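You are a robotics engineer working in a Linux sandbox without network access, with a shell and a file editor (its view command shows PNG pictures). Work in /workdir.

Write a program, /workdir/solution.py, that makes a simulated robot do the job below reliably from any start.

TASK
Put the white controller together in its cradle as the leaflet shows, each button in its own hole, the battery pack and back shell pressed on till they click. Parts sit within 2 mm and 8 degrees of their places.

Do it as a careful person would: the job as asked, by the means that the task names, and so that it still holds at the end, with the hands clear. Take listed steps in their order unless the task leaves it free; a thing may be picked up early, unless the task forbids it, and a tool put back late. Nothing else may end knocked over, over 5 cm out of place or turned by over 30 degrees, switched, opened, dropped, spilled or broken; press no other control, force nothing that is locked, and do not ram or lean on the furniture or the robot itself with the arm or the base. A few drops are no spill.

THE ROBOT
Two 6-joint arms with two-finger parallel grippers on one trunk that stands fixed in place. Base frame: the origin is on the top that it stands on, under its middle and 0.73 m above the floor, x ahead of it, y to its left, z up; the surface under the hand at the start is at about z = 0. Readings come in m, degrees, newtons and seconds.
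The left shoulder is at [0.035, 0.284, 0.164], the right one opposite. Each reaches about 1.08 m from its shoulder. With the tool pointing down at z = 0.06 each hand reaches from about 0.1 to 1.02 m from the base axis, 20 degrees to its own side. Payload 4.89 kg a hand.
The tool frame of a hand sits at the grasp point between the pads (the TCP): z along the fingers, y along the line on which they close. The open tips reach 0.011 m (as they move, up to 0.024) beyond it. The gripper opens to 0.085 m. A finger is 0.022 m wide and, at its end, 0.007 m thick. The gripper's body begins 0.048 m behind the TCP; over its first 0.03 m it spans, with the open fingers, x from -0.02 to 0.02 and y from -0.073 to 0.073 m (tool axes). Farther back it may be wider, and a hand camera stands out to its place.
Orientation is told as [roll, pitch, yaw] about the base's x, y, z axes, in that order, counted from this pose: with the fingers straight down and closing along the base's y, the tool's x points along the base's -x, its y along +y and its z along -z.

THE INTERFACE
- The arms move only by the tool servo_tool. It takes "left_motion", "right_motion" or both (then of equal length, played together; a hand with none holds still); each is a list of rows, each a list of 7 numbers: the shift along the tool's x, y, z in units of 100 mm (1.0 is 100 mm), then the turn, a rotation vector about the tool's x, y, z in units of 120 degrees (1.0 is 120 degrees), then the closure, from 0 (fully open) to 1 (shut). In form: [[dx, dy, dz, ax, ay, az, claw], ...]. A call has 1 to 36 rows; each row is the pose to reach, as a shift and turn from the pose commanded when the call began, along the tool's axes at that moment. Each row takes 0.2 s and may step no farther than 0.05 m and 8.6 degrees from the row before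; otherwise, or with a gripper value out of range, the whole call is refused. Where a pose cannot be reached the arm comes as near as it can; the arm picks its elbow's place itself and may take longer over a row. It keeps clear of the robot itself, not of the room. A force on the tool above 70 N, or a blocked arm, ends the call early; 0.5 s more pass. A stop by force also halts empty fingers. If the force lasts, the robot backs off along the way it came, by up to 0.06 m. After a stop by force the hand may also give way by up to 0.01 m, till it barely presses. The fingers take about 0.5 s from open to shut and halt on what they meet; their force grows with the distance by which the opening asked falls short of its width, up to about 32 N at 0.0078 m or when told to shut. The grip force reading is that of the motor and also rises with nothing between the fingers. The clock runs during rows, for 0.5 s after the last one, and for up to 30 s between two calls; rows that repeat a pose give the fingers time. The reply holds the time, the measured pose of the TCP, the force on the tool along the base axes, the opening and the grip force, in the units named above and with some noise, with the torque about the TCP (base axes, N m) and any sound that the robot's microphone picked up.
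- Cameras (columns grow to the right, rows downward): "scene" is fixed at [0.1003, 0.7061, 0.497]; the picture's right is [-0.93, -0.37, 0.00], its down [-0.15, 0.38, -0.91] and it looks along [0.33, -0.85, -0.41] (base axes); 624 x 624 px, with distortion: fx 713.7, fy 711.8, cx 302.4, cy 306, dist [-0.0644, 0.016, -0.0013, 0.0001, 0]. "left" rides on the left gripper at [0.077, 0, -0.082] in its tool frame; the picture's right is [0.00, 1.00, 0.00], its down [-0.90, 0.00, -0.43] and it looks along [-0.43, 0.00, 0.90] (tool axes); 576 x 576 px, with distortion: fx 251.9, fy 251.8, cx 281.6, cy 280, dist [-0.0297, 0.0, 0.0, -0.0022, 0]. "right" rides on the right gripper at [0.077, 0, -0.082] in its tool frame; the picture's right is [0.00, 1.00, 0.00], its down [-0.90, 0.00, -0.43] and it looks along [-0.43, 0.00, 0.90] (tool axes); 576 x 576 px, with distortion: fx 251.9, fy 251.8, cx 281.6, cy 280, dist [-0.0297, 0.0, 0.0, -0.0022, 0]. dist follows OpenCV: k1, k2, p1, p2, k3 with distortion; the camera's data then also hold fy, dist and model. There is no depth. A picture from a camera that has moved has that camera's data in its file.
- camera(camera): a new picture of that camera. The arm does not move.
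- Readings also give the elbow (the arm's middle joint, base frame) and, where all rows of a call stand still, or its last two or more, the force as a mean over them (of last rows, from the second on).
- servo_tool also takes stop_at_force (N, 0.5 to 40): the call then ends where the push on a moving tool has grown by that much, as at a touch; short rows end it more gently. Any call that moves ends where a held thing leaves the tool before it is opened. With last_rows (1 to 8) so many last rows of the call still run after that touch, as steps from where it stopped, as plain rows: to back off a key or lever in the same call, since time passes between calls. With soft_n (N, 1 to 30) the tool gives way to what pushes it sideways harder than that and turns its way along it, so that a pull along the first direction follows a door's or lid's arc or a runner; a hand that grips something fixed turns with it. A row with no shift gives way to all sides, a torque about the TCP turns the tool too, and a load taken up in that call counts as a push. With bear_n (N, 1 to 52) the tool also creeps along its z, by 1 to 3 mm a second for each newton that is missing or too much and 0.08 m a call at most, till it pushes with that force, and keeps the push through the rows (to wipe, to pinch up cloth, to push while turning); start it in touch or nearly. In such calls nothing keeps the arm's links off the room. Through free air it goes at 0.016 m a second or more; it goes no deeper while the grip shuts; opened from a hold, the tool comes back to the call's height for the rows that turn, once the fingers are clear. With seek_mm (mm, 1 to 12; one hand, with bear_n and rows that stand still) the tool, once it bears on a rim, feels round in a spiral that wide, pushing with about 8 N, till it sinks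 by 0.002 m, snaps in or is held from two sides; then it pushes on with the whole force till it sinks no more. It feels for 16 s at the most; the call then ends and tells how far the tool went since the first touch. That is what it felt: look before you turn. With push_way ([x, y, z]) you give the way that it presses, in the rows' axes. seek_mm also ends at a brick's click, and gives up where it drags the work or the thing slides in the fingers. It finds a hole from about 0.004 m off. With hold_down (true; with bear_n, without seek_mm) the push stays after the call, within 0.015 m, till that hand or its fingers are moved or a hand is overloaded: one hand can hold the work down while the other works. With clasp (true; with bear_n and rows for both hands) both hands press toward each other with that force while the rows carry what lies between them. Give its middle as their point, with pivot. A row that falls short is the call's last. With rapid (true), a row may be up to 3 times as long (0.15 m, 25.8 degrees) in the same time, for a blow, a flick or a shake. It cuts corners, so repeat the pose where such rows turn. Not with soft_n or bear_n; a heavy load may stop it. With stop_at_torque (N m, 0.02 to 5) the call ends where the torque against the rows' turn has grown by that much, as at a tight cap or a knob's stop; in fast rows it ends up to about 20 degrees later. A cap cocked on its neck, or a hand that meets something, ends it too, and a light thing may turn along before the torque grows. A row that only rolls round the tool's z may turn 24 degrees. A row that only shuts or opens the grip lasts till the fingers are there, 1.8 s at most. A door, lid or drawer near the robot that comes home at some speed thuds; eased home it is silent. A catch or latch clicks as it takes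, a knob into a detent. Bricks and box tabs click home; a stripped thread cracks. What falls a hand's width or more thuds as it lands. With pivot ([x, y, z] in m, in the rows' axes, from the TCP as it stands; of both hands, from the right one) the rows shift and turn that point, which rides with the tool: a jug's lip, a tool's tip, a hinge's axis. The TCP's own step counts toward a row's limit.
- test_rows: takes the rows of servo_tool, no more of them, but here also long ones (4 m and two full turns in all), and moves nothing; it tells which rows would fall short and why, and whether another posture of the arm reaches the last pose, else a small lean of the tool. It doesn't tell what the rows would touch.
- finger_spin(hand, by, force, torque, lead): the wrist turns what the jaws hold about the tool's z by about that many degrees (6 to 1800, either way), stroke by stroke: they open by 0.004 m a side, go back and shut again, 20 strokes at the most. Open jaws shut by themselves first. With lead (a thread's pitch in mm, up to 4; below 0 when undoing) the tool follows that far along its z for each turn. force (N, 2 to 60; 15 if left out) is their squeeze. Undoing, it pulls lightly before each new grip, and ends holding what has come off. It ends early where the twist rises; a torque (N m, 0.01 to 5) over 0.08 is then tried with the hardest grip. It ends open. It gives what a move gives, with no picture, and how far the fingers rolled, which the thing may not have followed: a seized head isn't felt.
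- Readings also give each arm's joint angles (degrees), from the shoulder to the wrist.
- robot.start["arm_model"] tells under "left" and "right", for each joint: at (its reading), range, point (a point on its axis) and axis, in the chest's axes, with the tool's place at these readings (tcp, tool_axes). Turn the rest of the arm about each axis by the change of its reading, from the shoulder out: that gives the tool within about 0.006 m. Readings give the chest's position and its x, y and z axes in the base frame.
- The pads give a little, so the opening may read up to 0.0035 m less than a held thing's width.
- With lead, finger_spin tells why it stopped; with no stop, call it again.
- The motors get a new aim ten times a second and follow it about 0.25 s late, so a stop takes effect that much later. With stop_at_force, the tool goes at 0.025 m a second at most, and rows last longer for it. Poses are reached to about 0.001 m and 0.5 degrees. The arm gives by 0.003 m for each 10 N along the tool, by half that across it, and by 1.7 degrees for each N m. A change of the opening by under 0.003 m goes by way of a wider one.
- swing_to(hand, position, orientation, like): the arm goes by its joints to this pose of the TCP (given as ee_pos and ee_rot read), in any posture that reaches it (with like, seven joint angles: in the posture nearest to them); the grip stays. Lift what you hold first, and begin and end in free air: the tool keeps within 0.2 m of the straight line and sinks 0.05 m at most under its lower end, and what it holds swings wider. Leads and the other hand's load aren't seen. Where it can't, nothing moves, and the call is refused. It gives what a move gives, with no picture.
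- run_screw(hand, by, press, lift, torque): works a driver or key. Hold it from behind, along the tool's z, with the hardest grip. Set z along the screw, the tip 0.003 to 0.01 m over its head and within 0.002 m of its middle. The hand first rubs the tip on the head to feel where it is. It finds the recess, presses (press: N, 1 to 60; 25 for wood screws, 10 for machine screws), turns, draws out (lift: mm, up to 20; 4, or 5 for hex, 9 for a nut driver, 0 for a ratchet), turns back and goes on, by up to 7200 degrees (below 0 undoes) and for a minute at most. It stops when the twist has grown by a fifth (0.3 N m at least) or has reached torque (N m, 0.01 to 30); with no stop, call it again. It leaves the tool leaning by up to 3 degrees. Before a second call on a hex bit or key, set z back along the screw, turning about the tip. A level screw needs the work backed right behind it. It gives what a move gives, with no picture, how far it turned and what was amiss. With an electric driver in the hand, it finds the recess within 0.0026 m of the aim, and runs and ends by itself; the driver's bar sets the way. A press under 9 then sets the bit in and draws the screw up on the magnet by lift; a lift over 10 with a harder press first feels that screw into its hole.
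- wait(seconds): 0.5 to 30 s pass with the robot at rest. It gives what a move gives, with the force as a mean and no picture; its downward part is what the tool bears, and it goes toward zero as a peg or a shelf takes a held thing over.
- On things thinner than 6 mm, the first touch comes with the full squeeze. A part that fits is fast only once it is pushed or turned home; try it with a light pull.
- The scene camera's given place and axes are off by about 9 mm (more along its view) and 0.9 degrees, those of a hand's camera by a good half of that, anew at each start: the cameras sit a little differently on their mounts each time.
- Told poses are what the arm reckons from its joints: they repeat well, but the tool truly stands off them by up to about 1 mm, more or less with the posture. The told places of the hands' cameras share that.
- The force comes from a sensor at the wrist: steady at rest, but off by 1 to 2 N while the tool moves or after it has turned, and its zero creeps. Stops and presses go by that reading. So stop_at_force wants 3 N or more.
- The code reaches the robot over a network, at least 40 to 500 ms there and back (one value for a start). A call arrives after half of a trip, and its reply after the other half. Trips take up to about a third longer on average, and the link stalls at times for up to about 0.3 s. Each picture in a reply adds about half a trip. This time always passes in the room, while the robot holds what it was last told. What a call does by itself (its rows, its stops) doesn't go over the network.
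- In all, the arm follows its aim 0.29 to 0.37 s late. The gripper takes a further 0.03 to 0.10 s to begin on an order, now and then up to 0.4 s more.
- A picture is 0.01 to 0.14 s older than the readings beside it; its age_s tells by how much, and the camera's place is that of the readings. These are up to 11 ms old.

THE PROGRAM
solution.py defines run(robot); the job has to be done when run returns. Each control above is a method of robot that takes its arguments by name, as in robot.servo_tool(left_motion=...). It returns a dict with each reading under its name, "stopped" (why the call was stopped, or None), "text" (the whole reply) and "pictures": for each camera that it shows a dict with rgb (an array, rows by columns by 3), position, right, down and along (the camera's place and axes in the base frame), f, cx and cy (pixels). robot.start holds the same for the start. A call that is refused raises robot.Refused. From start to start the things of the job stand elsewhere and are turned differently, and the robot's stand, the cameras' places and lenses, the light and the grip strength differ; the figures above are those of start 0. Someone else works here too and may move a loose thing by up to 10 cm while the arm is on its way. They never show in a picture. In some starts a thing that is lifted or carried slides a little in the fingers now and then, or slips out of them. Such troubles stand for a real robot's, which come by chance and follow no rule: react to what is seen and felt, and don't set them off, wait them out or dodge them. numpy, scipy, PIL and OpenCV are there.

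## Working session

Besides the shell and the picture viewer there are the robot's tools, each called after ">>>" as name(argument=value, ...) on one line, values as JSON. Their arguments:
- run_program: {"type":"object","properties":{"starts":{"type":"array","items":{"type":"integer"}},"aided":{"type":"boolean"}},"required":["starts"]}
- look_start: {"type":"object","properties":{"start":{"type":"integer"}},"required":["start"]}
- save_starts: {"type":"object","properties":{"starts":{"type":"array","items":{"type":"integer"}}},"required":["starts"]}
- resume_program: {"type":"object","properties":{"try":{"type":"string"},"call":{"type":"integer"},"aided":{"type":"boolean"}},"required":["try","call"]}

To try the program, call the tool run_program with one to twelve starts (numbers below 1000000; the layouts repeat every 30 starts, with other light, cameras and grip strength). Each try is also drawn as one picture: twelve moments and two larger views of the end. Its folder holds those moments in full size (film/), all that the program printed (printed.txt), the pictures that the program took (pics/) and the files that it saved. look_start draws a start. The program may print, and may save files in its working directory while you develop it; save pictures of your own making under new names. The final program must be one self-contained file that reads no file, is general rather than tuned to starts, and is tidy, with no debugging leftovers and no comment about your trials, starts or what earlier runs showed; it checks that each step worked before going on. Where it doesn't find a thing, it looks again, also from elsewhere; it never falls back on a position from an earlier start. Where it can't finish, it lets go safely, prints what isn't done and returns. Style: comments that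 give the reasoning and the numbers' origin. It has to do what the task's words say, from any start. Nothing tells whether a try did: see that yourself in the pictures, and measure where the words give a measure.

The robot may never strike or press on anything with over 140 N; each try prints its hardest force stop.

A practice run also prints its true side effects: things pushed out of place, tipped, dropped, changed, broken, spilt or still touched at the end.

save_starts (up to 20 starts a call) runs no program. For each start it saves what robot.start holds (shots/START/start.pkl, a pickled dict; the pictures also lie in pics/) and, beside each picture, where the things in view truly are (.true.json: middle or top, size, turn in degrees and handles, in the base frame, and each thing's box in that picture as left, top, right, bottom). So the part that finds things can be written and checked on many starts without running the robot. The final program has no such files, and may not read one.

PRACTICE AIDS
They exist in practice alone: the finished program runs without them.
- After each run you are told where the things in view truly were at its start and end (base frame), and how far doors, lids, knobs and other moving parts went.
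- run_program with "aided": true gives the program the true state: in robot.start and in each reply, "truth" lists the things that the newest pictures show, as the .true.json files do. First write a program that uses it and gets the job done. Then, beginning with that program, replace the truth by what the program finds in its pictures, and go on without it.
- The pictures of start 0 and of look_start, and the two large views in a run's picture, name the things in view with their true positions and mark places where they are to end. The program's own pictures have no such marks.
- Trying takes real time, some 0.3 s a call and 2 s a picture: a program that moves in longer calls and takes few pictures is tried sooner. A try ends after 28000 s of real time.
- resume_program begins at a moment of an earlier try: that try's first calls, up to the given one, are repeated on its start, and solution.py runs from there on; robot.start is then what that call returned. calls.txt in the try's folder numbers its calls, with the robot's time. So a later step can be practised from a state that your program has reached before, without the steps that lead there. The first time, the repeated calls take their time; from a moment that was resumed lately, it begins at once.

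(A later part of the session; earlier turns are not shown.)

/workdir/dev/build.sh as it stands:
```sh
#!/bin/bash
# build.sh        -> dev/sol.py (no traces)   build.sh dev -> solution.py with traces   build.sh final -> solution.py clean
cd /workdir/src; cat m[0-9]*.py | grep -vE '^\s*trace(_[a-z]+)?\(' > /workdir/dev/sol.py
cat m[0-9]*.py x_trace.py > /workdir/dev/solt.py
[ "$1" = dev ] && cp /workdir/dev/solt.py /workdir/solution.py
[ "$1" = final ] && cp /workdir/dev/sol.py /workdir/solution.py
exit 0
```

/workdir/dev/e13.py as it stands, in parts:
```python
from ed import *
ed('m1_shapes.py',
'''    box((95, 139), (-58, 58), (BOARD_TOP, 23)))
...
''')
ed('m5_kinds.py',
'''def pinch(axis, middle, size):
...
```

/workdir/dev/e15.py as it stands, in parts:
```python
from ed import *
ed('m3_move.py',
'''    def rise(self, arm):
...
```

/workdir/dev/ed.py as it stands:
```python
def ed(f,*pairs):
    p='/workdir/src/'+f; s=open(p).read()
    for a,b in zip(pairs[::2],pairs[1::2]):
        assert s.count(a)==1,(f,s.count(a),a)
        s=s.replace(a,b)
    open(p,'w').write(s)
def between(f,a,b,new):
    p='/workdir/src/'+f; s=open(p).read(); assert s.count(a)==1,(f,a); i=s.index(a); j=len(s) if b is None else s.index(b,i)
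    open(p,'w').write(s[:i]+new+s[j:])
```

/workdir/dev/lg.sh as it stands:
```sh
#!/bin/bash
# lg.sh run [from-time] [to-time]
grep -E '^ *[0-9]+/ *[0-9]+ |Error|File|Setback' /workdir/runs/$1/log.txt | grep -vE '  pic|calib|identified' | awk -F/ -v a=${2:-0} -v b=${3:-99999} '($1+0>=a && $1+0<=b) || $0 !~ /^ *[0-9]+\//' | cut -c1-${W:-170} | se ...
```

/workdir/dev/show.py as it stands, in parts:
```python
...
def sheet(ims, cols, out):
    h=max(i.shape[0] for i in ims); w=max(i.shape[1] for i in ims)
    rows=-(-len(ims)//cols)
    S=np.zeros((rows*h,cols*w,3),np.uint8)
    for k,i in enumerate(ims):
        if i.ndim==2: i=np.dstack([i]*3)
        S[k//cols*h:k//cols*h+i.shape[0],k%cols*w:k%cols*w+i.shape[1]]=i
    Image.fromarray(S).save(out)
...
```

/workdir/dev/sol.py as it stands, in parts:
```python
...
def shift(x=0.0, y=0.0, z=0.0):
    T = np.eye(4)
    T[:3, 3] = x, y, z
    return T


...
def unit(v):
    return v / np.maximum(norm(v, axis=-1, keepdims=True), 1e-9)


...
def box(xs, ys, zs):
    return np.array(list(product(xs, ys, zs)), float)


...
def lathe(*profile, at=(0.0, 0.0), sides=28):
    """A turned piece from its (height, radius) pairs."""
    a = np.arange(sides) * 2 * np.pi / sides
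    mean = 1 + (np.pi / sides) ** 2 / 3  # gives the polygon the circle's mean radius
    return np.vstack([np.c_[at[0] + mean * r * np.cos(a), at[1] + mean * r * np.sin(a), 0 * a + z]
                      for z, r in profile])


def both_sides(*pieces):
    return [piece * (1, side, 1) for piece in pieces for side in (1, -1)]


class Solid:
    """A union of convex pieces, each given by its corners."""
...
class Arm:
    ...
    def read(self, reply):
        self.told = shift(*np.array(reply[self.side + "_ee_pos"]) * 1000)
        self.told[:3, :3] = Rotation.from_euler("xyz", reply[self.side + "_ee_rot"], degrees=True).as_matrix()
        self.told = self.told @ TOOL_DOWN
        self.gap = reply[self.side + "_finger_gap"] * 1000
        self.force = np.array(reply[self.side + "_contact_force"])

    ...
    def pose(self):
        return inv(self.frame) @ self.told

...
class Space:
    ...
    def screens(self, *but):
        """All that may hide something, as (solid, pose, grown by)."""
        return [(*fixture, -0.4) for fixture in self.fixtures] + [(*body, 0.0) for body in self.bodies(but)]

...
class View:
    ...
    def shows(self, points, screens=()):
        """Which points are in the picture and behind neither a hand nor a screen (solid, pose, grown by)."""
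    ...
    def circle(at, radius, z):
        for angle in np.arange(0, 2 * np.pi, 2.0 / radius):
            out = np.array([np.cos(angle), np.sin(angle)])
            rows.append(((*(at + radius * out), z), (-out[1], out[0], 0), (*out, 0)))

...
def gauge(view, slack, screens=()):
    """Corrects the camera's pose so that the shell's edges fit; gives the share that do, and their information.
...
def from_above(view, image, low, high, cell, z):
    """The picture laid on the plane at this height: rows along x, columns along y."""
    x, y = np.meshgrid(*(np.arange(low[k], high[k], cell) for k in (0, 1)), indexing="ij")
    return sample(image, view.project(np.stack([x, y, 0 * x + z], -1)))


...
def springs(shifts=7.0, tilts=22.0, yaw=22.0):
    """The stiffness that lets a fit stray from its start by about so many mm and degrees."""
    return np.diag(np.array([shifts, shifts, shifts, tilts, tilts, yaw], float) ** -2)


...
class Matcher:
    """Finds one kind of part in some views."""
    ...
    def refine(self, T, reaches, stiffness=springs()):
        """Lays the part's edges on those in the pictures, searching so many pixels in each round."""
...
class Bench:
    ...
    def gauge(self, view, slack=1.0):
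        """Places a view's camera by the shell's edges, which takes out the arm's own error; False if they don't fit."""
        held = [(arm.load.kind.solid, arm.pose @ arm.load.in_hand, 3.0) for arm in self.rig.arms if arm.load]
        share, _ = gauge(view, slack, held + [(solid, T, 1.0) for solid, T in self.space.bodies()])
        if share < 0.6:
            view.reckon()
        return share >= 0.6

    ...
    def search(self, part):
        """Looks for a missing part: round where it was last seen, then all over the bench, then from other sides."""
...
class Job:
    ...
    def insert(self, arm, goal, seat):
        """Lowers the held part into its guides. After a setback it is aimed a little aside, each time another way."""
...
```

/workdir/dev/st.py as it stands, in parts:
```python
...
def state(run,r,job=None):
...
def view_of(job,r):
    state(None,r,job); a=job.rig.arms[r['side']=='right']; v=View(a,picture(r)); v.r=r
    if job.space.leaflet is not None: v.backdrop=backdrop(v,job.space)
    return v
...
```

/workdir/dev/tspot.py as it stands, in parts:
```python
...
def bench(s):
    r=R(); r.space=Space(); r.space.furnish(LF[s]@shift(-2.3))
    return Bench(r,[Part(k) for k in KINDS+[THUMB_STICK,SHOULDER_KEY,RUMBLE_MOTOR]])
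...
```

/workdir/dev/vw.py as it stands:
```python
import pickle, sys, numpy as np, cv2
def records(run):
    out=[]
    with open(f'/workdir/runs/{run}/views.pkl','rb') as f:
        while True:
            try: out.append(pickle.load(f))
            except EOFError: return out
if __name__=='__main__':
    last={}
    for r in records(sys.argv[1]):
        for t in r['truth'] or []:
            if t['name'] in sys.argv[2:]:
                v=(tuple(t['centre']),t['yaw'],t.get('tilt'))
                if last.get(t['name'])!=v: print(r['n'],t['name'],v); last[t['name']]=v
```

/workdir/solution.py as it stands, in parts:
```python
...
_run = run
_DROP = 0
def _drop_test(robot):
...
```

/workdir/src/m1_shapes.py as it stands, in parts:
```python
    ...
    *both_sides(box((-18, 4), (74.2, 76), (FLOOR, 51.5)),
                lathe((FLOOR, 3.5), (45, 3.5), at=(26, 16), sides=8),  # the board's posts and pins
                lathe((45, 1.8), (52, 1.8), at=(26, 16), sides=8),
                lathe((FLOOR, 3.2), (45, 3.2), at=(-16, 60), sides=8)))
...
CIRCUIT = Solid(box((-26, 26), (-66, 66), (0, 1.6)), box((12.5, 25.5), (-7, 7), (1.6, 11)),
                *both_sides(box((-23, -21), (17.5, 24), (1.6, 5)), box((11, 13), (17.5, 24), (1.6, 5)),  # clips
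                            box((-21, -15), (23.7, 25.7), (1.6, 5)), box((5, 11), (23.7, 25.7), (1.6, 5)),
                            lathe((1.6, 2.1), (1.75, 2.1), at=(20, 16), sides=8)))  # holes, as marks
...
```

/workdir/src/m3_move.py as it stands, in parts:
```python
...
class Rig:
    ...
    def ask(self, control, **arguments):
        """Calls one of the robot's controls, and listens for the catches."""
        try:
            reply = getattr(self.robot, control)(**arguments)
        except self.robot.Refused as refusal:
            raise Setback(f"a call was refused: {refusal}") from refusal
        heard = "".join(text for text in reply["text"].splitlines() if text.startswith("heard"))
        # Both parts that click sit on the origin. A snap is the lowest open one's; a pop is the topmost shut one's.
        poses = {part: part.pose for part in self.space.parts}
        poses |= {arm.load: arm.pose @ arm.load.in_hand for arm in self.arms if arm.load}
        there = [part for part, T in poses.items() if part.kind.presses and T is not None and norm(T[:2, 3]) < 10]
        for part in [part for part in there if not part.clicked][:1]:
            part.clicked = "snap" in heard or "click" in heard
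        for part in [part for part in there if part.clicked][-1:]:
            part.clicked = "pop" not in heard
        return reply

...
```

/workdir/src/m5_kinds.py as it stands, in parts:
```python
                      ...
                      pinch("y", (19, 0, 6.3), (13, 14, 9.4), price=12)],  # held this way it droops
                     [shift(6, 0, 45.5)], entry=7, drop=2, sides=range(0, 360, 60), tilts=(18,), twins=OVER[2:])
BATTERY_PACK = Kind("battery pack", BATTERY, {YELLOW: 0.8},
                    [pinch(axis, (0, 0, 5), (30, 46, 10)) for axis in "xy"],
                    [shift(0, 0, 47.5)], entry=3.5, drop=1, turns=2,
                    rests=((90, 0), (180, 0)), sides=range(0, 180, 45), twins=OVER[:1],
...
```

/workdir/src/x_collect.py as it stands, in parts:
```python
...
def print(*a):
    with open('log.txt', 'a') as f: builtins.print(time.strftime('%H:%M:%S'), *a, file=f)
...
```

```bash
cd /workdir; cat > /tmp/t2.py <<'EOF'
import re,glob,numpy as np
np.set_printoptions(suppress=True,precision=2,linewidth=200)
for name in ('circuit board','cross pad','battery pack'):
    rows=[];fails=0;n=0
    for f in sorted(glob.glob('/workdir/runs/01[5679]_*/log.txt')+glob.glob('/workdir/runs/02*/log.txt')):
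        L=open(f).read()
        m=re.search(r'check score .* '+name+r' \[(.*?)\]',L)
        if m: rows.append([float(x) for x in m[1].split()]); n+=1
        fails+=len(re.findall('SETBACK the '+name+' stopped',L))
    r=np.array(rows); print(name,n,'fails',fails,np.median(r,0)); print(np.percentile(r,[5,25,75,95],axis=0).T)
EOF
python /tmp/t2.py; grep -h -B9 "SETBACK the cross pad stopped" runs/02*/log.txt | grep "held\|lower\|SETB" | cut -c1-150
```

```text
circuit board 33 fails 3 [ 5.5  0.  51.3]
[[ 5.26  5.5   5.6   5.8 ]
 [-0.5  -0.3   0.1   0.44]
 [51.1  51.1  51.3  51.4 ]]
cross pad 38 fails 8 [ 11.1  -45.95  35.8 ]
[[ 10.8   10.93  11.1   11.42]
 [-46.3  -46.1  -45.82 -45.57]
 [ 35.7   35.7   35.88  36.02]]
battery pack 32 fails 3 [-0.3   0.1  52.65]
[[-0.5  -0.4  -0.18  0.  ]
 [-0.3  -0.1   0.23  0.44]
 [52.5  52.6  53.7  53.8 ]]
 404/ 599 held cross pad [0.87 0.83 0.79 0.76 0.58 0.56 0.47] doubt 0.12 moved [ 0.08 -0.78 -0.19  0.05  0.54  4.01] gap 12.0
 404/ 599 held cross pad [ 12.4 -46.4  66.9] tilt 0 yaw -94 TRUE err [-0.3 -0.6 -0.6] tilt 3 yaw 0.0
 408/ 603 lower [-0.43 -0.12  0.05 -0.35  0.22  0.2 ] [-0.1 -0.5  0.3]
 410/ 608 lower [ 0.9  -0.3   7.85  0.    0.    0.  ] [0.8 0.2 1. ]
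 412/ 613 lower [-0.1   0.8   6.65  0.01 -0.2  -0.2 ] [0.7 0.2 0.8]
 414/ 617 lower [-0.4  -0.1   6.55 -0.09 -0.21 -0.1 ] [0.5 0.1 0.6]
 414/ 617 !!! SETBACK the cross pad stopped 6.6 mm above its seat
 423/ 823 held cross pad [0.7  0.62 0.59 0.58 0.55 0.52 0.51] doubt 0.14 moved [ 1.   -1.09  0.02 -0.06 -0.73 -2.15] gap 12.0
 423/ 823 held cross pad [ 11.1 -47.1  64.6] tilt 1 yaw -178 TRUE err [-1.2 -0.9  0.2] tilt 3 yaw -90.0
 426/ 827 lower [ 0.38  0.2   0.08  0.09 -0.24  0.08] [-0.2  0.1  0.5]
 428/ 831 lower [-0.3  -0.1   7.08  0.    0.1  -0.3 ] [-0.2  0.9 -0.7]
 430/ 836 lower [-0.1  -0.1   6.88 -0.01 -0.2   0.1 ] [-0.7 -0.3  1. ]
 430/ 836 !!! SETBACK the cross pad stopped 6.9 mm above its seat
```

```bash
cd /workdir; cat > /tmp/t2.py <<'EOF'
import re,glob,numpy as np
np.set_printoptions(suppress=True,precision=1,linewidth=200)
for name in ('circuit board','battery pack','shoulder key','rumble motor','back shell'):
    rows=[]
    for f in sorted(glob.glob('/workdir/runs/01[456789]_*/log.txt')+glob.glob('/workdir/runs/02*/log.txt')):
        L=open(f).read()
        m=re.findall(r'check score .* '+name+r' \[(.*?)\]',L)
        for k in m[-1:]: rows.append([float(x) for x in k.split()])
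    r=np.array(rows); print(name); print(np.sort(r[:,0])); print(np.sort(abs(r[:,1]) if name[0] in 'sr' else r[:,1]))
EOF
python /tmp/t2.py; cd dev; grep -n "pic\|check.*circuit" ../runs/021_start42/log.txt | awk -F: '{print $2}' | awk '$1+0>=765 && $1+0<=776' | cut -c1-60;  grep "pic" ../runs/021_start42/log.txt | awk '$1+0>=708 && $1+0<=721'
```

```text
circuit board
[4.5 4.5 5.  5.1 5.2 5.3 5.3 5.3 5.4 5.4 5.4 5.4 5.4 5.4 5.4 5.5 5.5 5.5 5.5 5.5 5.5 5.5 5.5 5.5 5.6 5.6 5.6 5.6 5.6 5.6 5.6 5.6 5.6 5.7 5.7 5.7 5.7 5.7 5.7 5.7 5.7 5.9]
[-0.6 -0.6 -0.5 -0.5 -0.5 -0.4 -0.3 -0.3 -0.3 -0.3 -0.3 -0.2 -0.2 -0.2 -0.2 -0.1 -0.1 -0.1 -0.1 -0.   0.  -0.  -0.  -0.  -0.  -0.   0.1  0.1  0.1  0.1  0.1  0.2  0.3  0.3  0.3  0.3  0.4  0.4  0.4
  0.6  0.6  1.3]
battery pack
[-0.7 -0.6 -0.6 -0.6 -0.5 -0.5 -0.5 -0.5 -0.5 -0.4 -0.4 -0.4 -0.4 -0.4 -0.4 -0.4 -0.3 -0.3 -0.3 -0.3 -0.3 -0.3 -0.3 -0.3 -0.3 -0.2 -0.2 -0.2 -0.2 -0.2 -0.2 -0.2 -0.1 -0.1 -0.1 -0.1 -0.1 -0.   0.
  1.1]
[-1.1 -0.9 -0.6 -0.4 -0.3 -0.3 -0.3 -0.2 -0.2 -0.2 -0.1 -0.1 -0.1 -0.1 -0.1  0.   0.   0.   0.   0.1  0.1  0.1  0.1  0.2  0.2  0.2  0.2  0.2  0.2  0.2  0.3  0.3  0.3  0.3  0.3  0.4  0.4  0.4  0.5
  0.6]
shoulder key
[41.6 44.  44.1 44.2 44.3 44.3 44.3 44.3 44.4 44.4 44.4 44.4 44.5 44.5 44.5 44.5 44.6 44.6 44.6 44.6 44.6 44.6 44.6 44.7 44.7 44.7 44.7 44.7 44.7 44.7 44.8 44.8 44.8 44.8 44.8 44.8 44.8 44.9 44.9
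 44.9 44.9 45.  45.  45.2 45.3 45.6]
[46.5 47.6 47.6 47.6 47.6 47.7 47.7 47.7 47.8 47.9 47.9 47.9 47.9 47.9 47.9 48.  48.  48.  48.  48.  48.  48.  48.  48.  48.  48.1 48.1 48.1 48.1 48.1 48.1 48.1 48.1 48.2 48.2 48.3 48.3 48.4 48.4
 48.4 48.4 48.5 48.5 48.5 48.6 48.6]
rumble motor
[-47.7 -47.6 -47.6 -47.5 -47.3 -47.3 -47.2 -47.2 -47.1 -47.1 -47.1 -47.1 -47.1 -47.1 -47.1 -47.  -47.  -47.  -47.  -47.  -47.  -47.  -47.  -47.  -46.9 -46.9 -46.9 -46.9 -46.8 -46.8 -46.8 -46.8 -46.8
 -46.8 -46.8 -46.8 -46.8 -46.8 -46.8 -46.7 -46.7 -46.6 -46.6 -46.3]
[55.  55.2 55.2 55.3 55.4 55.5 55.5 55.6 55.8 55.8 55.8 55.8 55.8 55.9 55.9 55.9 55.9 55.9 56.  56.  56.  56.  56.1 56.1 56.1 56.1 56.1 56.1 56.1 56.1 56.1 56.2 56.2 56.3 56.3 56.3 56.3 56.3 56.3
 56.4 56.6 56.6 57.1 57.8]
back shell
[-14.4 -14.2 -14.  -13.9 -13.9 -13.8 -13.8 -13.7 -13.7 -13.7 -13.7 -13.6 -13.6 -13.6 -13.5 -13.5 -13.5 -13.5 -13.4 -13.2 -13.2 -13.2 -13.2 -13.2 -13.1 -13.1 -13.1 -13.1 -13.1 -13.  -13.  -12.8 -12.8
 -12.8 -12.8 -12.7 -12.6 -12.6 -12.5]
[-0.6 -0.5 -0.5 -0.4 -0.4 -0.4 -0.4 -0.3 -0.3 -0.2 -0.2 -0.2 -0.2 -0.1 -0.1 -0.1 -0.1 -0.1 -0.   0.  -0.   0.1  0.1  0.1  0.2  0.2  0.2  0.2  0.2  0.2  0.4  0.4  0.4  0.5  0.5  0.5  0.5  1.   1.3]
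 765/1288   pic 128 right
 765/1289   pic 129 left
 765/1289 check score 0.85 doubt 0.11 agree 1.00 circuit boa
 770/1295   pic 130 right
 776/1303   pic 131 left
 776/1303 check score 0.83 doubt 0.11 agree 1.00 circuit boa
 710/1195   pic 119 right
 714/1200   pic 120 right
 720/1210   pic 121 right
```

```bash
cd /workdir/dev; cat > /tmp/t3.py <<'EOF'
import sys; sys.path.insert(0,'/workdir/dev')
from st import *
from show import sheet
import st; st.backdrop=lambda *a: None
ims=[]
for run in '021_start42 021_start43 021_start46 021_start49 021_start35 021_start40 020_start71 020_start67'.split():
    R=records(run); k=0
    for r in R:
        if r['parts'][11][2] is not None and r['parts'][12][2] is None and not any(r['loads'].values()):
            job=state(run,r); v=view_of(job,r)
            if norm(v.eye-(0,0,45))>175 or unit(v.eye-(26,0,47))[2]<0.75 or not job.bench.gauge(v,4.0): continue
            for s in (1,-1):
                if not v.shows(np.array([[26,16*s,47.1]]),[(CIRCUIT,shift(5.5,0,45.5),-0.5)])[0]: continue
                im=from_above(v,v.rgb,(20,16*s-6),(34,16*s+6),0.08,47.1).astype(np.uint8)
                im=np.ascontiguousarray(im); cv2.circle(im,(75,75),int(2.1/0.08),(255,0,0),1)
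                ims.append(np.ascontiguousarray(im[::-1,::-1]))
sheet(ims[:16],8,'/tmp/s.png')
EOF
python /tmp/t3.py
```

```text
(no output)
```

View /tmp/s.png

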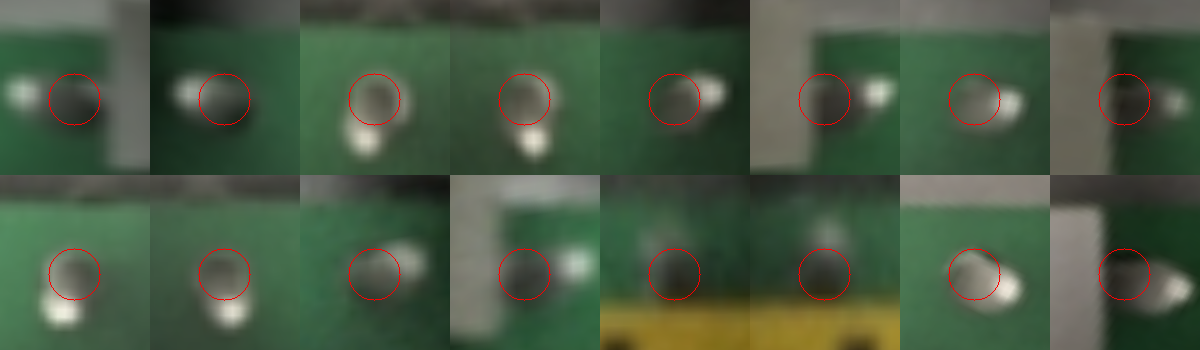

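```bash
cd /workdir/dev; cat > /tmp/t4.py <<'EOF'
import sys; sys.path.insert(0,'/workdir/dev')
from st import *
import glob
for run in [d.split('/')[-1] for d in sorted(glob.glob('/workdir/runs/02[01]_*'))]:
    R=records(run); V=[]
    for r in R:
        if r['parts'][12][2] is not None and r['parts'][13][2] is None and not any(r['loads'].values()) and len(V)<6:
            job=state(run,r); v=view_of(job,r)
            if norm(v.eye-(0,0,45))<200 and job.bench.gauge(v,4.0): V.append(v); rr=r
    out=[]
    for k in (11,12):
        p=job.bench.parts[k]; f=Matcher(p.kind,V[-2:],job.space.screens(p)).refine(p.kind.seats[0],(5,4,3,2.5,2,2),springs(3,1,4)); out.append(f.pose[:3,3])
    tr=[[round(t['centre'][0]*1000)%50-30 for t in rr['truth'] if t['name']==n] for n in ('front shell','circuit board','battery pack')]
    print(run,*out,out[1]-out[0],tr)
EOF
python /tmp/t4.py
```

```text
020_start32 [ 6.   0.  45.5] [ 0.   0.  47.5] [-6.  0.  2.] [[-13], [6], [0]]
020_start33 [ 6.   0.  45.5] [ 0.   0.  47.5] [-6.  0.  2.] [[-13], [6], [0]]
020_start45 [ 6.   0.  45.5] [ 0.   0.  47.5] [-6.  0.  2.] [[-13], [6], [0]]
020_start49 [ 5.57 -0.15 45.7 ] [-0.38 -0.06 47.52] [-5.95  0.08  1.82] [[-13], [6], [0]]
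020_start67 [ 6.   0.  45.5] [ 0.   0.  47.5] [-6.  0.  2.] [[-14], [5], [0]]
020_start71 [ 6.   0.  45.5] [ 0.   0.  47.5] [-6.  0.  2.] [[-14], [6], [0]]
020_start77 [ 4.53  0.46 43.76] [ 0.   0.  47.5] [-4.53 -0.46  3.74] [[-14], [5], [-1]]
021_start34 [ 6.   0.  45.5] [ 0.   0.  47.5] [-6.  0.  2.] [[-13], [6], [0]]
021_start35 [ 6.   0.  45.5] [ 0.   0.  47.5] [-6.  0.  2.] [[-13], [6], [0]]
021_start40 [ 6.   0.  45.5] [ 0.   0.  47.5] [-6.  0.  2.] [[-13], [6], [0]]
021_start42 [ 6.   0.  45.5] [ 0.   0.  47.5] [-6.  0.  2.] [[-13], [6], [0]]
021_start43 [ 6.   0.  45.5] [ 0.   0.  47.5] [-6.  0.  2.] [[-13], [6], [0]]
021_start46 [ 6.   0.  45.5] [ 0.   0.  47.5] [-6.  0.  2.] [[-13], [6], [0]]
021_start49 [ 6.   0.  45.5] [ 0.   0.  47.5] [-6.  0.  2.] [[-13], [6], [1]]
```

```bash
cd /workdir/dev; sed -i 's/^    out=\[\]/    out=[]; job=state(run,rr)/' /tmp/t4.py; python /tmp/t4.py
```

```text
020_start32 [ 5.59 -0.47 45.73] [-0.57 -0.45 47.94] [-6.16  0.02  2.21] [[-13], [6], [0]]
020_start33 [ 5.4   0.11 45.88] [ 0.   0.  47.5] [-5.4  -0.11  1.62] [[-13], [6], [0]]
020_start45 [ 5.5   0.2  45.65] [-0.45 -0.03 48.63] [-5.95 -0.24  2.98] [[-13], [6], [0]]
020_start49 [ 5.57 -0.15 45.7 ] [-0.38 -0.06 47.52] [-5.95  0.08  1.82] [[-13], [6], [0]]
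020_start67 [ 5.55  0.34 45.79] [-0.04  0.17 48.72] [-5.58 -0.17  2.93] [[-14], [5], [0]]
020_start71 [ 5.69 -0.16 45.56] [-0.38 -0.13 47.41] [-6.06  0.03  1.86] [[-14], [6], [0]]
020_start77 [ 4.53  0.46 43.76] [ 0.   0.  47.5] [-4.53 -0.46  3.74] [[-14], [5], [-1]]
021_start34 [ 6.   0.  45.5] [ 0.   0.  47.5] [-6.  0.  2.] [[-13], [6], [0]]
021_start35 [ 6.   0.  45.5] [ 0.   0.  47.5] [-6.  0.  2.] [[-13], [6], [0]]
021_start40 [ 5.59  0.55 45.69] [-0.42  0.54 47.78] [-6.01 -0.01  2.09] [[-13], [6], [0]]
021_start42 [ 6.   0.  45.5] [ 0.   0.  47.5] [-6.  0.  2.] [[-13], [6], [0]]
021_start43 [ 4.87  1.36 44.26] [ 0.   0.  47.5] [-4.87 -1.36  3.24] [[-13], [6], [0]]
021_start46 [ 5.71 -0.6  45.94] [-0.02  0.34 48.7 ] [-5.73  0.94  2.76] [[-13], [6], [0]]
021_start49 [ 5.56  0.06 45.73] [-0.14  0.09 48.65] [-5.71  0.03  2.92] [[-13], [6], [1]]
```

```bash
cd /workdir/dev; cat > /tmp/t5.py <<'EOF'
import sys; sys.path.insert(0,'/workdir/dev')
from st import *
import glob
from show import sheet
def pcb(c=0,h=20,k=0,c2=0):
    return Solid(box((-26, 26), (-66, 66), (0, 1.6)), box((12.5+k, 25.5+k), (-7, 7), (1.6, 11)),
                *both_sides(box((-23+c, -21+c), (17.5, 24), (1.6, 5)), box((11+c2, 13+c2), (17.5, 24), (1.6, 5)),
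                            box((-21+c, -15+c), (23.7, 25.7), (1.6, 5)), box((5+c2, 11+c2), (23.7, 25.7), (1.6, 5)),
                            lathe((1.6, 2.1), (1.75, 2.1), at=(h, 16), sides=8)))
var={'base':pcb(),'h21':pcb(h=21),'c-.7':pcb(-.7,21),'c2-1.3':pcb(0,21,0,-1.3),'both':pcb(-.7,21,0,-1.3),'k+.5':pcb(-.7,21,.5,-1.3),'k-.5':pcb(-.7,21,-.5,-1.3)}
res=[];ims=[]
for run in [d.split('/')[-1] for d in sorted(glob.glob('/workdir/runs/02[01]_*'))]:
    R=records(run); V=[]
    for r in R:
        if r['parts'][11][2] is not None and r['parts'][12][0] is not None and norm(r['parts'][12][0][:2,3])>60 and not any(r['loads'].values()) and len(V)<2:
            job=state(run,r); v=view_of(job,r)
            if norm(v.eye-(0,0,45))<200 and job.bench.gauge(v,4.0): V.append(v); rr=r
    job=state(run,rr); p=job.bench.parts[11]; row=[]
    for n,s in var.items():
        f=Matcher(replace(p.kind,solid=s),V,job.space.screens(p)).refine(shift(5.5,0,45.5),(4,3,2.5,2,2),springs(3,1,4)); row.append((f.score,f.pose[0,3]))
    res.append(row)
    if len(ims)<6:
        v=V[0]; im=np.ascontiguousarray(from_above(v,v.rgb,(-25,-32),(35,32),0.2,49).astype(np.uint8)); ims.append(np.ascontiguousarray(im[::-1,::-1]))
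res=np.array(res); 
for n,s,x in zip(var,res[...,0].mean(0),res[...,1].mean(0)): print(n,'%.3f %.2f'%(s,x))
EOF
python /tmp/t5.py
```

```text
base 0.846 5.47
h21 0.827 5.47
c-.7 0.817 5.52
c2-1.3 0.836 5.44
both 0.823 5.49
k+.5 0.798 5.45
k-.5 0.808 5.54
```

```bash
cat > /tmp/e4.py <<'EOF'
import sys; sys.path.insert(0,'/workdir/dev')
from ed import *
ed('m5_kinds.py','[shift(6, 0, 45.5)]','[shift(5, 0, 45.5)]','[shift(0, 0, 47.5)]','[shift(-1, 0, 47.5)]')
ed('m1_shapes.py','(45, 3.5), at=(26, 16)','(45, 3.5), at=(25.5, 16)','(52, 1.8), at=(26, 16)','(52, 1.8), at=(25.5, 16)')
ed('m3_move.py','Both parts that click sit on the origin.','Both parts that click sit at the origin.')
EOF
python /tmp/e4.py; cd /workdir; W=160 dev/lg.sh 021_start40 232 390 | grep -v "gauged\|JUDGE\|check.*\(teal\|pink\|purple\)"; echo;  W=160 dev/lg.sh 021_start42 178 310 | grep -v "gauged\|JUDGE\|check.*\(teal\|pink\)"
```

```text
 232/ 473 === advance orange button
 245/ 491 measured 2 score 0.53 rival 0.38 agree 1.00 orange button [-131.8 -50.8 5.3] tilt 83 yaw -83 TRUE err [ 0.3 -0.1 -0.3] tilt 81 yaw -82.0
 250/ 498 measured 3 score 0.59 rival 0.45 agree 1.00 orange button [-131.8 -51. 5.5] tilt 81 yaw -82 TRUE err [ 0.3 -0.3 -0.1] tilt 81 yaw -82.0
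 250/ 502 plan right w 12 costs 2.8 2.4 0.8 open 19 24 lean 6 15 seat None
 262/ 516 recheck score 0.72 agree 1.00 [0.2 0.16]
 267/ 520 lower [ 0.18 0.25 0.67 -0.21 0.07 0.04] [ 0. -0.1 0.3]
 268/ 521 shut 12.10 12.40 [-0.6 -0.1 2.6]
 271/ 525 no put 0 inf
 271/ 525 no put None inf
 280/ 544 held orange button [0.83 0.55] doubt 0.33 moved [ 1.1 -0.02 -0.72 0. 3.03 -0.02] gap 12.1
 280/ 544 held orange button [ -34.2 -191.7 63.7] tilt 93 yaw -90 TRUE err [-0.2 -0.1 0. ] tilt 90 yaw -90.0
 286/ 552 lower [ 0.18 -0.05 0.29 -0.1 0.13 0.07] [0.1 0.5 0.4]
 290/ 557 === advance orange button
 303/ 575 measured 2 score 0.86 rival 0.52 agree 1.00 orange button [ -33. -192.4 20. ] tilt 90 yaw -91 TRUE err [0.9 0.1 0.4] tilt 90 yaw -90.0
 303/ 579 plan right w 12 costs 8.1 5.9 2.4 open 24 19 lean 45 45 seat None
 314/ 590 recheck score 0.83 agree 1.00 [-0.5 -0.21]
 318/ 594 lower [-0.2 1.2 0.72 -0.07 0.1 -0.01] [-0.2 0. 3. ]
 320/ 598 shut 12.40 12.40 [0.3 0.7 4.4]
 322/ 601 no put 0 inf
 331/ 619 held orange button [0.77 0.73] doubt 0.26 moved [ 1.78 0.59 -0.98 0.02 2.87 -0.01] gap 12.4
 331/ 619 held orange button [ -25.5 -154.7 64.2] tilt 3 yaw 15 TRUE err [ 0.4 -2.2 -0.5] tilt 1 yaw 10.0
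 336/ 625 lower [-0.56 0.32 -0.36 -0.31 0.1 0.15] [0.4 0.3 0.6]
 340/ 628 === advance orange button
 351/ 643 measured 2 score 0.93 rival 0.38 agree 1.00 orange button [ -26.4 -150.2 22.4] tilt 0 yaw -82 TRUE err [ 0.6 -0.7 -0.2] tilt 0 yaw 12.0
 351/ 644 plan right w 12 costs 5.1 1.9 3.1 open 24 24 lean 15 15 seat 0
 356/ 650 recheck score 0.94 agree 1.00 [-0.43 0.27]
 360/ 653 lower [-0.02 0.06 0.73 0.2 -0.09 -0.21] [-0.4 0.5 0.3]
 361/ 655 shut 12.40 12.40 [-0.1 0.8 1. ]
 369/ 672 held orange button [0.79 0.74] doubt 0.15 moved [-1.41 -0.86 0.18 -0.03 -0.04 0.01] gap 12.4
 369/ 672 held orange button [25.2 45.7 66.1] tilt 0 yaw -30 TRUE err [ 1.5 -1.8 0.5] tilt 1 yaw 64.0
 373/ 676 lower [ 0.35 -0.2 0.11 0.23 0.16 -0.12] [0.1 0.1 0.1]
 376/ 682 lower [-0.4 -0.1 0.35 0. 0. 0. ] [0.8 0.2 1.3]
 381/ 691 check score 0.75 doubt 0.20 agree 0.79 orange button [23.8 45.8 36.1] tilt 1 yaw -90 TRUE err [ 1.1 -1.7 0.4] tilt 0 yaw 64.0
 384/ 695 === review: rim -0.1 to 0.4
 389/ 703 check score 0.72 doubt 0.20 agree 0.71 orange button [23.8 45.8 36. ] tilt 1 yaw -90 TRUE err [ 1.1 -1.8 0.4] tilt 0 yaw 64.0
 389/ 703 === advance thumb stick

 178/ 379 === advance purple button
 188/ 395 measured 2 score 0.67 rival 0.47 agree 0.86 purple button [183. -2.5 6.2] tilt 81 yaw -91 TRUE err [0.1 0.8 0.6] tilt 81 yaw -83.0
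 188/ 398 plan left w 12 costs 2.0 0.3 1.1 open 24 24 lean 9 0 seat None
 198/ 410 recheck score 0.85 agree 1.00 [ 0.18 -0.69]
 202/ 414 stopped left force r15 [-0.2 0.1 -0.2]
 202/ 414 lower [ 0.06 -0.06 1.22 -0.2 0.01 -0.17] [-0.2 0.1 -0.2]
 203/ 416 shut 11.80 12.40 [ 0.5 -0.5 0.6]
 206/ 419 no put 0 inf
 206/ 419 no put None inf
 214/ 436 held purple button [0.87 0.83] doubt 0.29 moved [ 0.33 0.05 -0.96 0. -0.11 -0.04] gap 11.8
 214/ 436 held purple button [ 41.4 251.5 63.7] tilt 90 yaw -120 TRUE err [-0.8 0.5 1.2] tilt 90 yaw -120.0
 219/ 443 stopped left force r12 [0.1 0.1 0.6]
 219/ 443 lower [-0.02 0.19 0.83 -0.05 -0.09 -0.04] [0.1 0.1 0.6]
 222/ 447 === advance purple button
 234/ 462 measured 2 score 0.78 rival 0.39 agree 1.00 purple button [ 42. 252.1 20.2] tilt 90 yaw -120 TRUE err [-0.3 0.2 0.6] tilt 90 yaw -120.0
 234/ 464 plan left w 12 costs 8.2 4.6 2.4 open 24 24 lean 45 45 seat None
 244/ 476 recheck score 0.84 agree 1.00 [ 0.64 -0.49]
 248/ 478 lower [ 0.04 -0.04 0.32 0.12 -0.07 -0.24] [-0.3 0.5 0. ]
 249/ 480 shut 11.80 12.40 [-0.7 0.1 0.8]
 251/ 483 no put 0 inf
 258/ 498 held purple button [0.86 0.82] doubt 0.24 moved [ 0.34 0.29 -0.25 -0. -1.51 0.01] gap 11.8
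 258/ 498 held purple button [ -3.6 -187.5 65.4] tilt 2 yaw 135 TRUE err [0.8 0.5 0.8] tilt 0 yaw 180.0
 262/ 505 lower [ 0.11 0.13 0.6 -0.29 -0.13 0.3 ] [-1. -0.2 2.2]
 266/ 509 === advance purple button
 282/ 529 measured 2 score 0.69 rival 0.43 agree 0.99 purple button [ -1.9 -188.4 23. ] tilt 0 yaw -80 TRUE err [ 0.5 -0.4 0.4] tilt 0 yaw -180.0
 282/ 529 plan right w 12 costs 1.0 1.3 0.7 open 24 24 lean 0 0 seat 0
 286/ 536 recheck score 0.81 agree 0.91 [0.05 0.16]
 289/ 539 lower [ 0.09 -0.16 0.95 0.14 0.17 0.24] [0.2 1. 0.7]
 290/ 542 shut 12.60 12.40 [-0.7 0.4 0.3]
 299/ 561 held purple button [0.78 0.74] doubt 0.34 moved [-1.19 -0.43 -0.9 0.02 -2.91 0. ] gap 12.6
 299/ 561 held purple button [12.2 31.7 66.4] tilt 3 yaw -60 TRUE err [ 0.2 -1.3 0.8] tilt 1 yaw -160.0
 303/ 566 lower [-0.43 0.3 -0.09 0.19 0.08 -0.13] [ 0.6 -0.9 -0.3]
 306/ 570 lower [-0.1 0.1 1.11 0. 0. 0. ] [-0.1 0.6 2.5]
 310/ 578 check score 0.79 doubt 0.32 agree 0.88 purple button [10.5 32.9 35.7] tilt 2 yaw -90 TRUE err [ 0.5 -1.1 0.1] tilt 1 yaw -160.0
 310/ 578 === advance orange button
```

```bash
cd /workdir; dev/build.sh dev; sed -i 's/^_DROP = 0/_DROP = 3/' solution.py; python -c "import solution"
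```

```text
(no output)
```

>>> run_program(starts=[62,63,65,72,75,79], aided=true)

```text
start 62: the program ran to its end; ended at 2155 s after 1043 calls; force stops 0; side effects: none; picture: runs/022_start62/film.png
truly, at the start (base frame, m): orange button middle [0.201, 0.281, 0.009], turned 91.0 degrees; teal button middle [0.346, 0.316, 0.009], turned -41.0 degrees; purple button middle [0.325, 0.246, 0.023], turned -26.0 degrees; pink button middle [0.46, 0.225, 0.023], turned 88.0 degrees; thumb stick middle [0.176, 0.053, 0.014], turned 147.0 degrees; thumb stick middle [0.257, 0.4, 0.011], turned -170.0 degrees; cross pad middle [0.507, 0.148, 0.014], turned 79.0 degrees; rumble motor middle [0.353, 0.106, 0.023], turned 99.0 degrees; rumble motor middle [0.222, 0.219, 0.023], turned -166.0 degrees; shoulder key middle [0.231, -0.246, 0.02], turned 106.0 degrees; shoulder key middle [0.251, -0.018, 0.02], turned -32.0 degrees; circuit board middle [0.447, -0.015, 0.029], turned -90.0 degrees; battery pack middle [0.209, -0.132, 0.016], turned 105.0 degrees; back shell middle [0.455, -0.23, 0.026], turned -85.0 degrees; controller leaflet middle [0.633, -0.066, 0.133], turned -90.0 degrees; front shell middle [0.316, -0.015, 0.041], turned -90.0 degrees
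truly, at the end (base frame, m): shoulder key middle [0.348, 0.242, 0.02], turned -90.0 degrees; shoulder key middle [0.375, -0.063, 0.039], turned -90.0 degrees; back shell middle [0.317, -0.015, 0.058], turned -90.0 degrees; front shell middle [0.317, -0.015, 0.041], turned -90.0 degrees; green work board middle [0.355, -0.015, 0.019], turned -90.0 degrees; controller leaflet middle [0.633, -0.066, 0.133], turned -90.0 degrees
given up: the pink button does not stay in its seat
given up: the shoulder key does not stay in its seat
[]

start 63: the program ran to its end; ended at 1245 s after 702 calls; force stops 0; side effects: none; picture: runs/022_start63/film.png
truly, at the start (base frame, m): orange button middle [0.233, 0.176, 0.023], turned -117.0 degrees; teal button middle [0.375, 0.255, 0.023], turned 97.0 degrees; purple button middle [0.182, 0.186, 0.009], turned -28.0 degrees; pink button middle [0.24, 0.329, 0.009], turned 27.0 degrees; thumb stick middle [0.229, -0.097, 0.028], turned 21.0 degrees; thumb stick middle [0.315, 0.344, 0.014], turned -167.0 degrees; cross pad middle [0.488, 0.143, 0.023], turned 123.0 degrees; rumble motor middle [0.194, 0.14, 0.009], turned 113.0 degrees; rumble motor middle [0.483, 0.242, 0.023], turned 90.0 degrees; shoulder key middle [0.18, -0.27, 0.006], turned 127.0 degrees; shoulder key middle [0.277, -0.366, 0.006], turned -113.0 degrees; circuit board middle [0.447, -0.015, 0.029], turned -90.0 degrees; battery pack middle [0.206, -0.174, 0.015], turned 46.0 degrees; back shell middle [0.411, -0.18, 0.026], turned -13.0 degrees; controller leaflet middle [0.628, -0.033, 0.133], turned -90.0 degrees; front shell middle [0.316, -0.015, 0.041], turned -90.0 degrees
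truly, at the end (base frame, m): orange button middle [0.352, 0.295, 0.023], turned 138.0 degrees; teal button middle [0.338, 0.308, 0.022], turned -109.0 degrees; purple button middle [0.34, 0.281, 0.023], turned 47.0 degrees; pink button middle [0.321, 0.007, 0.02], turned 29.0 degrees; thumb stick middle [0.313, 0.28, 0.027], turned -116.0 degrees; thumb stick middle [0.342, 0.239, 0.032], turned -75.0 degrees; cross pad middle [0.488, 0.143, 0.023], turned 123.0 degrees; rumble motor middle [0.194, 0.14, 0.009], turned 113.0 degrees; rumble motor middle [0.483, 0.242, 0.023], turned 90.0 degrees; shoulder key middle [0.18, -0.27, 0.006], turned 127.0 degrees; shoulder key middle [0.277, -0.366, 0.006], turned -113.0 degrees; circuit board middle [0.447, -0.015, 0.029], turned -90.0 degrees; battery pack middle [0.205, -0.174, 0.015], turned 46.0 degrees; back shell middle [0.411, -0.18, 0.026], turned -13.0 degrees; front shell middle [0.316, 0.248, 0.029], turned -87.0 degrees; green work board middle [0.355, -0.015, 0.019], turned -90.0 degrees
given up: the pink button is not where it was seen
given up: the front shell is not to be seen in its cradle
given up: the front shell is not to be seen in its cradle
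given up: the front shell is not to be seen in its cradle
given up: the front shell is not to be seen in its cradle
given up: the front shell is not to be seen in its cradle
given up: the front shell is not to be seen in its cradle
given up: the front shell is not to be seen in its cradle
given up: the front shell is not to be seen in its cradle
given up: the front shell is not to be seen in its cradle
given up: the front shell is not to be seen in its cradle
[]

start 65: the program ran to its end; ended at 2263 s after 1125 calls; force stops 0; side effects: none; picture: runs/022_start65/film.png
truly, at the start (base frame, m): orange button middle [0.321, 0.346, 0.023], turned 5.0 degrees; teal button middle [0.377, 0.136, 0.023], turned -107.0 degrees; purple button middle [0.366, 0.352, 0.023], turned 148.0 degrees; pink button middle [0.338, 0.18, 0.023], turned 30.0 degrees; thumb stick middle [0.237, 0.221, 0.028], turned 88.0 degrees; thumb stick middle [0.461, 0.263, 0.011], turned 102.0 degrees; cross pad middle [0.167, 0.245, 0.023], turned -3.0 degrees; rumble motor middle [0.125, 0.143, 0.009], turned -167.0 degrees; rumble motor middle [0.247, 0.373, 0.009], turned -62.0 degrees; shoulder key middle [0.175, 0.076, 0.02], turned 169.0 degrees; shoulder key middle [0.128, -0.119, 0.006], turned -4.0 degrees; circuit board middle [0.397, 0.035, 0.029], turned -90.0 degrees; battery pack middle [0.301, -0.3, 0.014], turned 118.0 degrees; back shell middle [0.332, -0.17, 0.026], turned -90.0 degrees; controller leaflet middle [0.58, 0.035, 0.133], turned -90.0 degrees; front shell middle [0.267, 0.035, 0.041], turned -90.0 degrees
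truly, at the end (base frame, m): shoulder key middle [0.325, -0.013, 0.039], turned -90.0 degrees; back shell middle [0.267, 0.036, 0.058], turned -90.0 degrees; front shell middle [0.267, 0.036, 0.041], turned -90.0 degrees; green work board middle [0.305, 0.035, 0.019], turned -90.0 degrees; controller leaflet middle [0.58, 0.035, 0.133], turned -90.0 degrees
given up: the pink button does not stay in its seat
[]

start 72: the program ran to its end; ended at 1676 s after 1080 calls; force stops 0; side effects: none; picture: runs/022_start72/film.png
truly, at the start (base frame, m): orange button middle [0.221, 0.23, 0.023], turned 144.0 degrees; teal button middle [0.103, 0.185, 0.009], turned 143.0 degrees; purple button middle [0.413, -0.018, 0.006], turned -83.0 degrees; pink button middle [0.19, -0.133, 0.023], turned 134.0 degrees; thumb stick middle [0.266, 0.294, 0.028], turned 165.0 degrees; thumb stick middle [0.33, 0.09, 0.028], turned -23.0 degrees; cross pad middle [0.165, 0.257, 0.023], turned 69.0 degrees; rumble motor middle [0.423, 0.13, 0.009], turned -179.0 degrees; rumble motor middle [0.305, -0.13, 0.023], turned -45.0 degrees; shoulder key middle [0.393, -0.204, 0.02], turned 143.0 degrees; shoulder key middle [0.132, 0.02, 0.02], turned -13.0 degrees; circuit board middle [0.347, -0.015, 0.029], turned -90.0 degrees; battery pack middle [0.199, -0.312, 0.019], turned -95.0 degrees; back shell middle [0.316, -0.309, 0.026], turned -7.0 degrees; controller leaflet middle [0.53, -0.015, 0.133], turned -90.0 degrees; green work board middle [0.255, -0.015, 0.019], turned -90.0 degrees
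truly, at the end (base frame, m): orange button middle [0.225, -0.141, 0.023], turned 121.0 degrees; teal button middle [0.215, -0.153, 0.023], turned -132.0 degrees; purple button middle [0.234, -0.171, 0.023], turned 4.0 degrees; pink button middle [0.221, -0.006, 0.02], turned 68.0 degrees; thumb stick middle [0.238, -0.191, 0.027], turned -71.0 degrees; thumb stick middle [0.33, 0.09, 0.028], turned -23.0 degrees; cross pad middle [0.165, 0.257, 0.023], turned 69.0 degrees; rumble motor middle [0.423, 0.13, 0.009], turned -179.0 degrees; rumble motor middle [0.32, -0.145, 0.023], turned 135.0 degrees; shoulder key middle [0.393, -0.204, 0.02], turned 143.0 degrees; shoulder key middle [0.132, 0.02, 0.02], turned -13.0 degrees; circuit board middle [0.347, -0.015, 0.029], turned -90.0 degrees; battery pack middle [0.199, -0.312, 0.019], turned -95.0 degrees; back shell middle [0.334, -0.341, 0.021], turned 15.0 degrees; front shell middle [0.242, -0.211, 0.025], turned -41.0 degrees; controller leaflet middle [0.53, -0.015, 0.133], turned -90.0 degrees
given up: the pink button is not where it was seen
given up: the orange button does not stay in its seat
given up: the front shell is not to be seen in its cradle
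given up: the front shell is not to be seen in its cradle
given up: the front shell is not to be seen in its cradle
given up: the front shell is not to be seen in its cradle
given up: the front shell is not to be seen in its cradle
given up: the front shell is not to be seen in its cradle
given up: the front shell is not to be seen in its cradle
given up: the front shell is not to be seen in its cradle
given up: the front shell is not to be seen in its cradle
given up: the front shell is not to be seen in its cradle
[]

start 75: the program ran to its end; ended at 2318 s after 1013 calls; force stops 0; side effects: none; picture: runs/022_start75/film.png
truly, at the start (base frame, m): orange button middle [0.399, 0.091, 0.023], turned -117.0 degrees; teal button middle [0.397, 0.241, 0.023], turned 84.0 degrees; purple button middle [0.22, 0.319, 0.009], turned -52.0 degrees; pink button middle [0.36, 0.133, 0.023], turned -179.0 degrees; thumb stick middle [0.188, 0.137, 0.028], turned 165.0 degrees; thumb stick middle [0.412, 0.204, 0.028], turned 81.0 degrees; cross pad middle [0.342, 0.292, 0.023], turned 64.0 degrees; rumble motor middle [0.143, 0.218, 0.009], turned 101.0 degrees; rumble motor middle [0.116, -0.044, 0.009], turned 96.0 degrees; shoulder key middle [0.116, 0.019, 0.006], turned -92.0 degrees; shoulder key middle [0.138, -0.235, 0.006], turned -18.0 degrees; circuit board middle [0.397, -0.015, 0.029], turned -90.0 degrees; battery pack middle [0.134, -0.145, 0.005], turned -134.0 degrees; back shell middle [0.344, -0.304, 0.026], turned -34.0 degrees; controller leaflet middle [0.581, -0.066, 0.133], turned -90.0 degrees; front shell middle [0.266, -0.015, 0.041], turned -90.0 degrees
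truly, at the end (base frame, m): orange button middle [0.316, 0.035, 0.046], turned -100.0 degrees; teal button middle [0.281, 0.067, 0.045], turned -147.0 degrees; purple button middle [0.296, 0.077, 0.045], turned -99.0 degrees; pink button middle [0.314, 0.078, 0.049], turned -144.0 degrees; thumb stick middle [0.188, 0.137, 0.028], turned 165.0 degrees; thumb stick middle [0.412, 0.204, 0.028], turned 81.0 degrees; cross pad middle [0.342, 0.292, 0.023], turned 64.0 degrees; rumble motor middle [0.143, 0.218, 0.009], turned 101.0 degrees; rumble motor middle [0.116, -0.044, 0.009], turned 96.0 degrees; shoulder key middle [0.116, 0.019, 0.006], turned -92.0 degrees; shoulder key middle [0.138, -0.235, 0.006], turned -18.0 degrees; circuit board middle [0.397, -0.015, 0.029], turned -90.0 degrees; battery pack middle [0.134, -0.145, 0.005], turned -134.0 degrees; back shell middle [0.344, -0.304, 0.026], turned -34.0 degrees; front shell middle [0.277, 0.004, 0.048], turned -82.0 degrees; green work board middle [0.305, -0.015, 0.019], turned -90.0 degrees
given up: the teal button does not stay in its seat
given up: the pink button is not where it was seen
given up: the front shell is not to be seen in its cradle
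given up: the front shell is not to be seen in its cradle
given up: it takes too long
['thumb stick', 'thumb stick', 'cross pad', 'shoulder key', 'shoulder key', 'rumble motor', 'rumble motor', 'circuit board', 'battery pack', 'back shell']

start 79: the program ran to its end; ended at 1544 s after 792 calls; force stops 0; side effects: none; picture: runs/022_start79/film.png
truly, at the start (base frame, m): orange button middle [0.121, -0.095, 0.009], turned -118.0 degrees; teal button middle [0.194, 0.354, 0.023], turned -36.0 degrees; purple button middle [0.312, -0.068, 0.023], turned -161.0 degrees; pink button middle [0.349, 0.079, 0.023], turned 63.0 degrees; thumb stick middle [0.241, 0.188, 0.028], turned 47.0 degrees; thumb stick middle [0.429, 0.154, 0.028], turned -75.0 degrees; cross pad middle [0.443, 0.231, 0.023], turned -99.0 degrees; rumble motor middle [0.179, 0.063, 0.023], turned -7.0 degrees; rumble motor middle [0.135, -0.018, 0.009], turned -128.0 degrees; shoulder key middle [0.247, -0.117, 0.02], turned -54.0 degrees; shoulder key middle [0.457, -0.039, 0.006], turned 117.0 degrees; circuit board middle [0.397, 0.035, 0.029], turned -90.0 degrees; battery pack middle [0.193, -0.117, 0.019], turned 92.0 degrees; back shell middle [0.356, -0.262, 0.026], turned 31.0 degrees; controller leaflet middle [0.58, 0.035, 0.133], turned -90.0 degrees; front shell middle [0.266, 0.035, 0.041], turned -90.0 degrees
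truly, at the end (base frame, m): thumb stick middle [0.267, 0.055, 0.031], turned 52.0 degrees; thumb stick middle [0.268, 0.015, 0.031], turned -40.0 degrees; rumble motor middle [0.232, 0.091, 0.042], turned -90.0 degrees; rumble motor middle [0.233, -0.021, 0.041], turned -90.0 degrees; shoulder key middle [0.325, -0.013, 0.039], turned -90.0 degrees; shoulder key middle [0.324, 0.084, 0.039], turned -90.0 degrees; circuit board middle [0.285, 0.035, 0.051], turned -89.0 degrees; battery pack middle [0.279, 0.035, 0.052], turned 90.0 degrees; back shell middle [0.266, 0.035, 0.058], turned -90.0 degrees; front shell middle [0.266, 0.035, 0.041], turned -90.0 degrees; green work board middle [0.305, 0.035, 0.019], turned -90.0 degrees; controller leaflet middle [0.58, 0.035, 0.133], turned -90.0 degrees
[]
```

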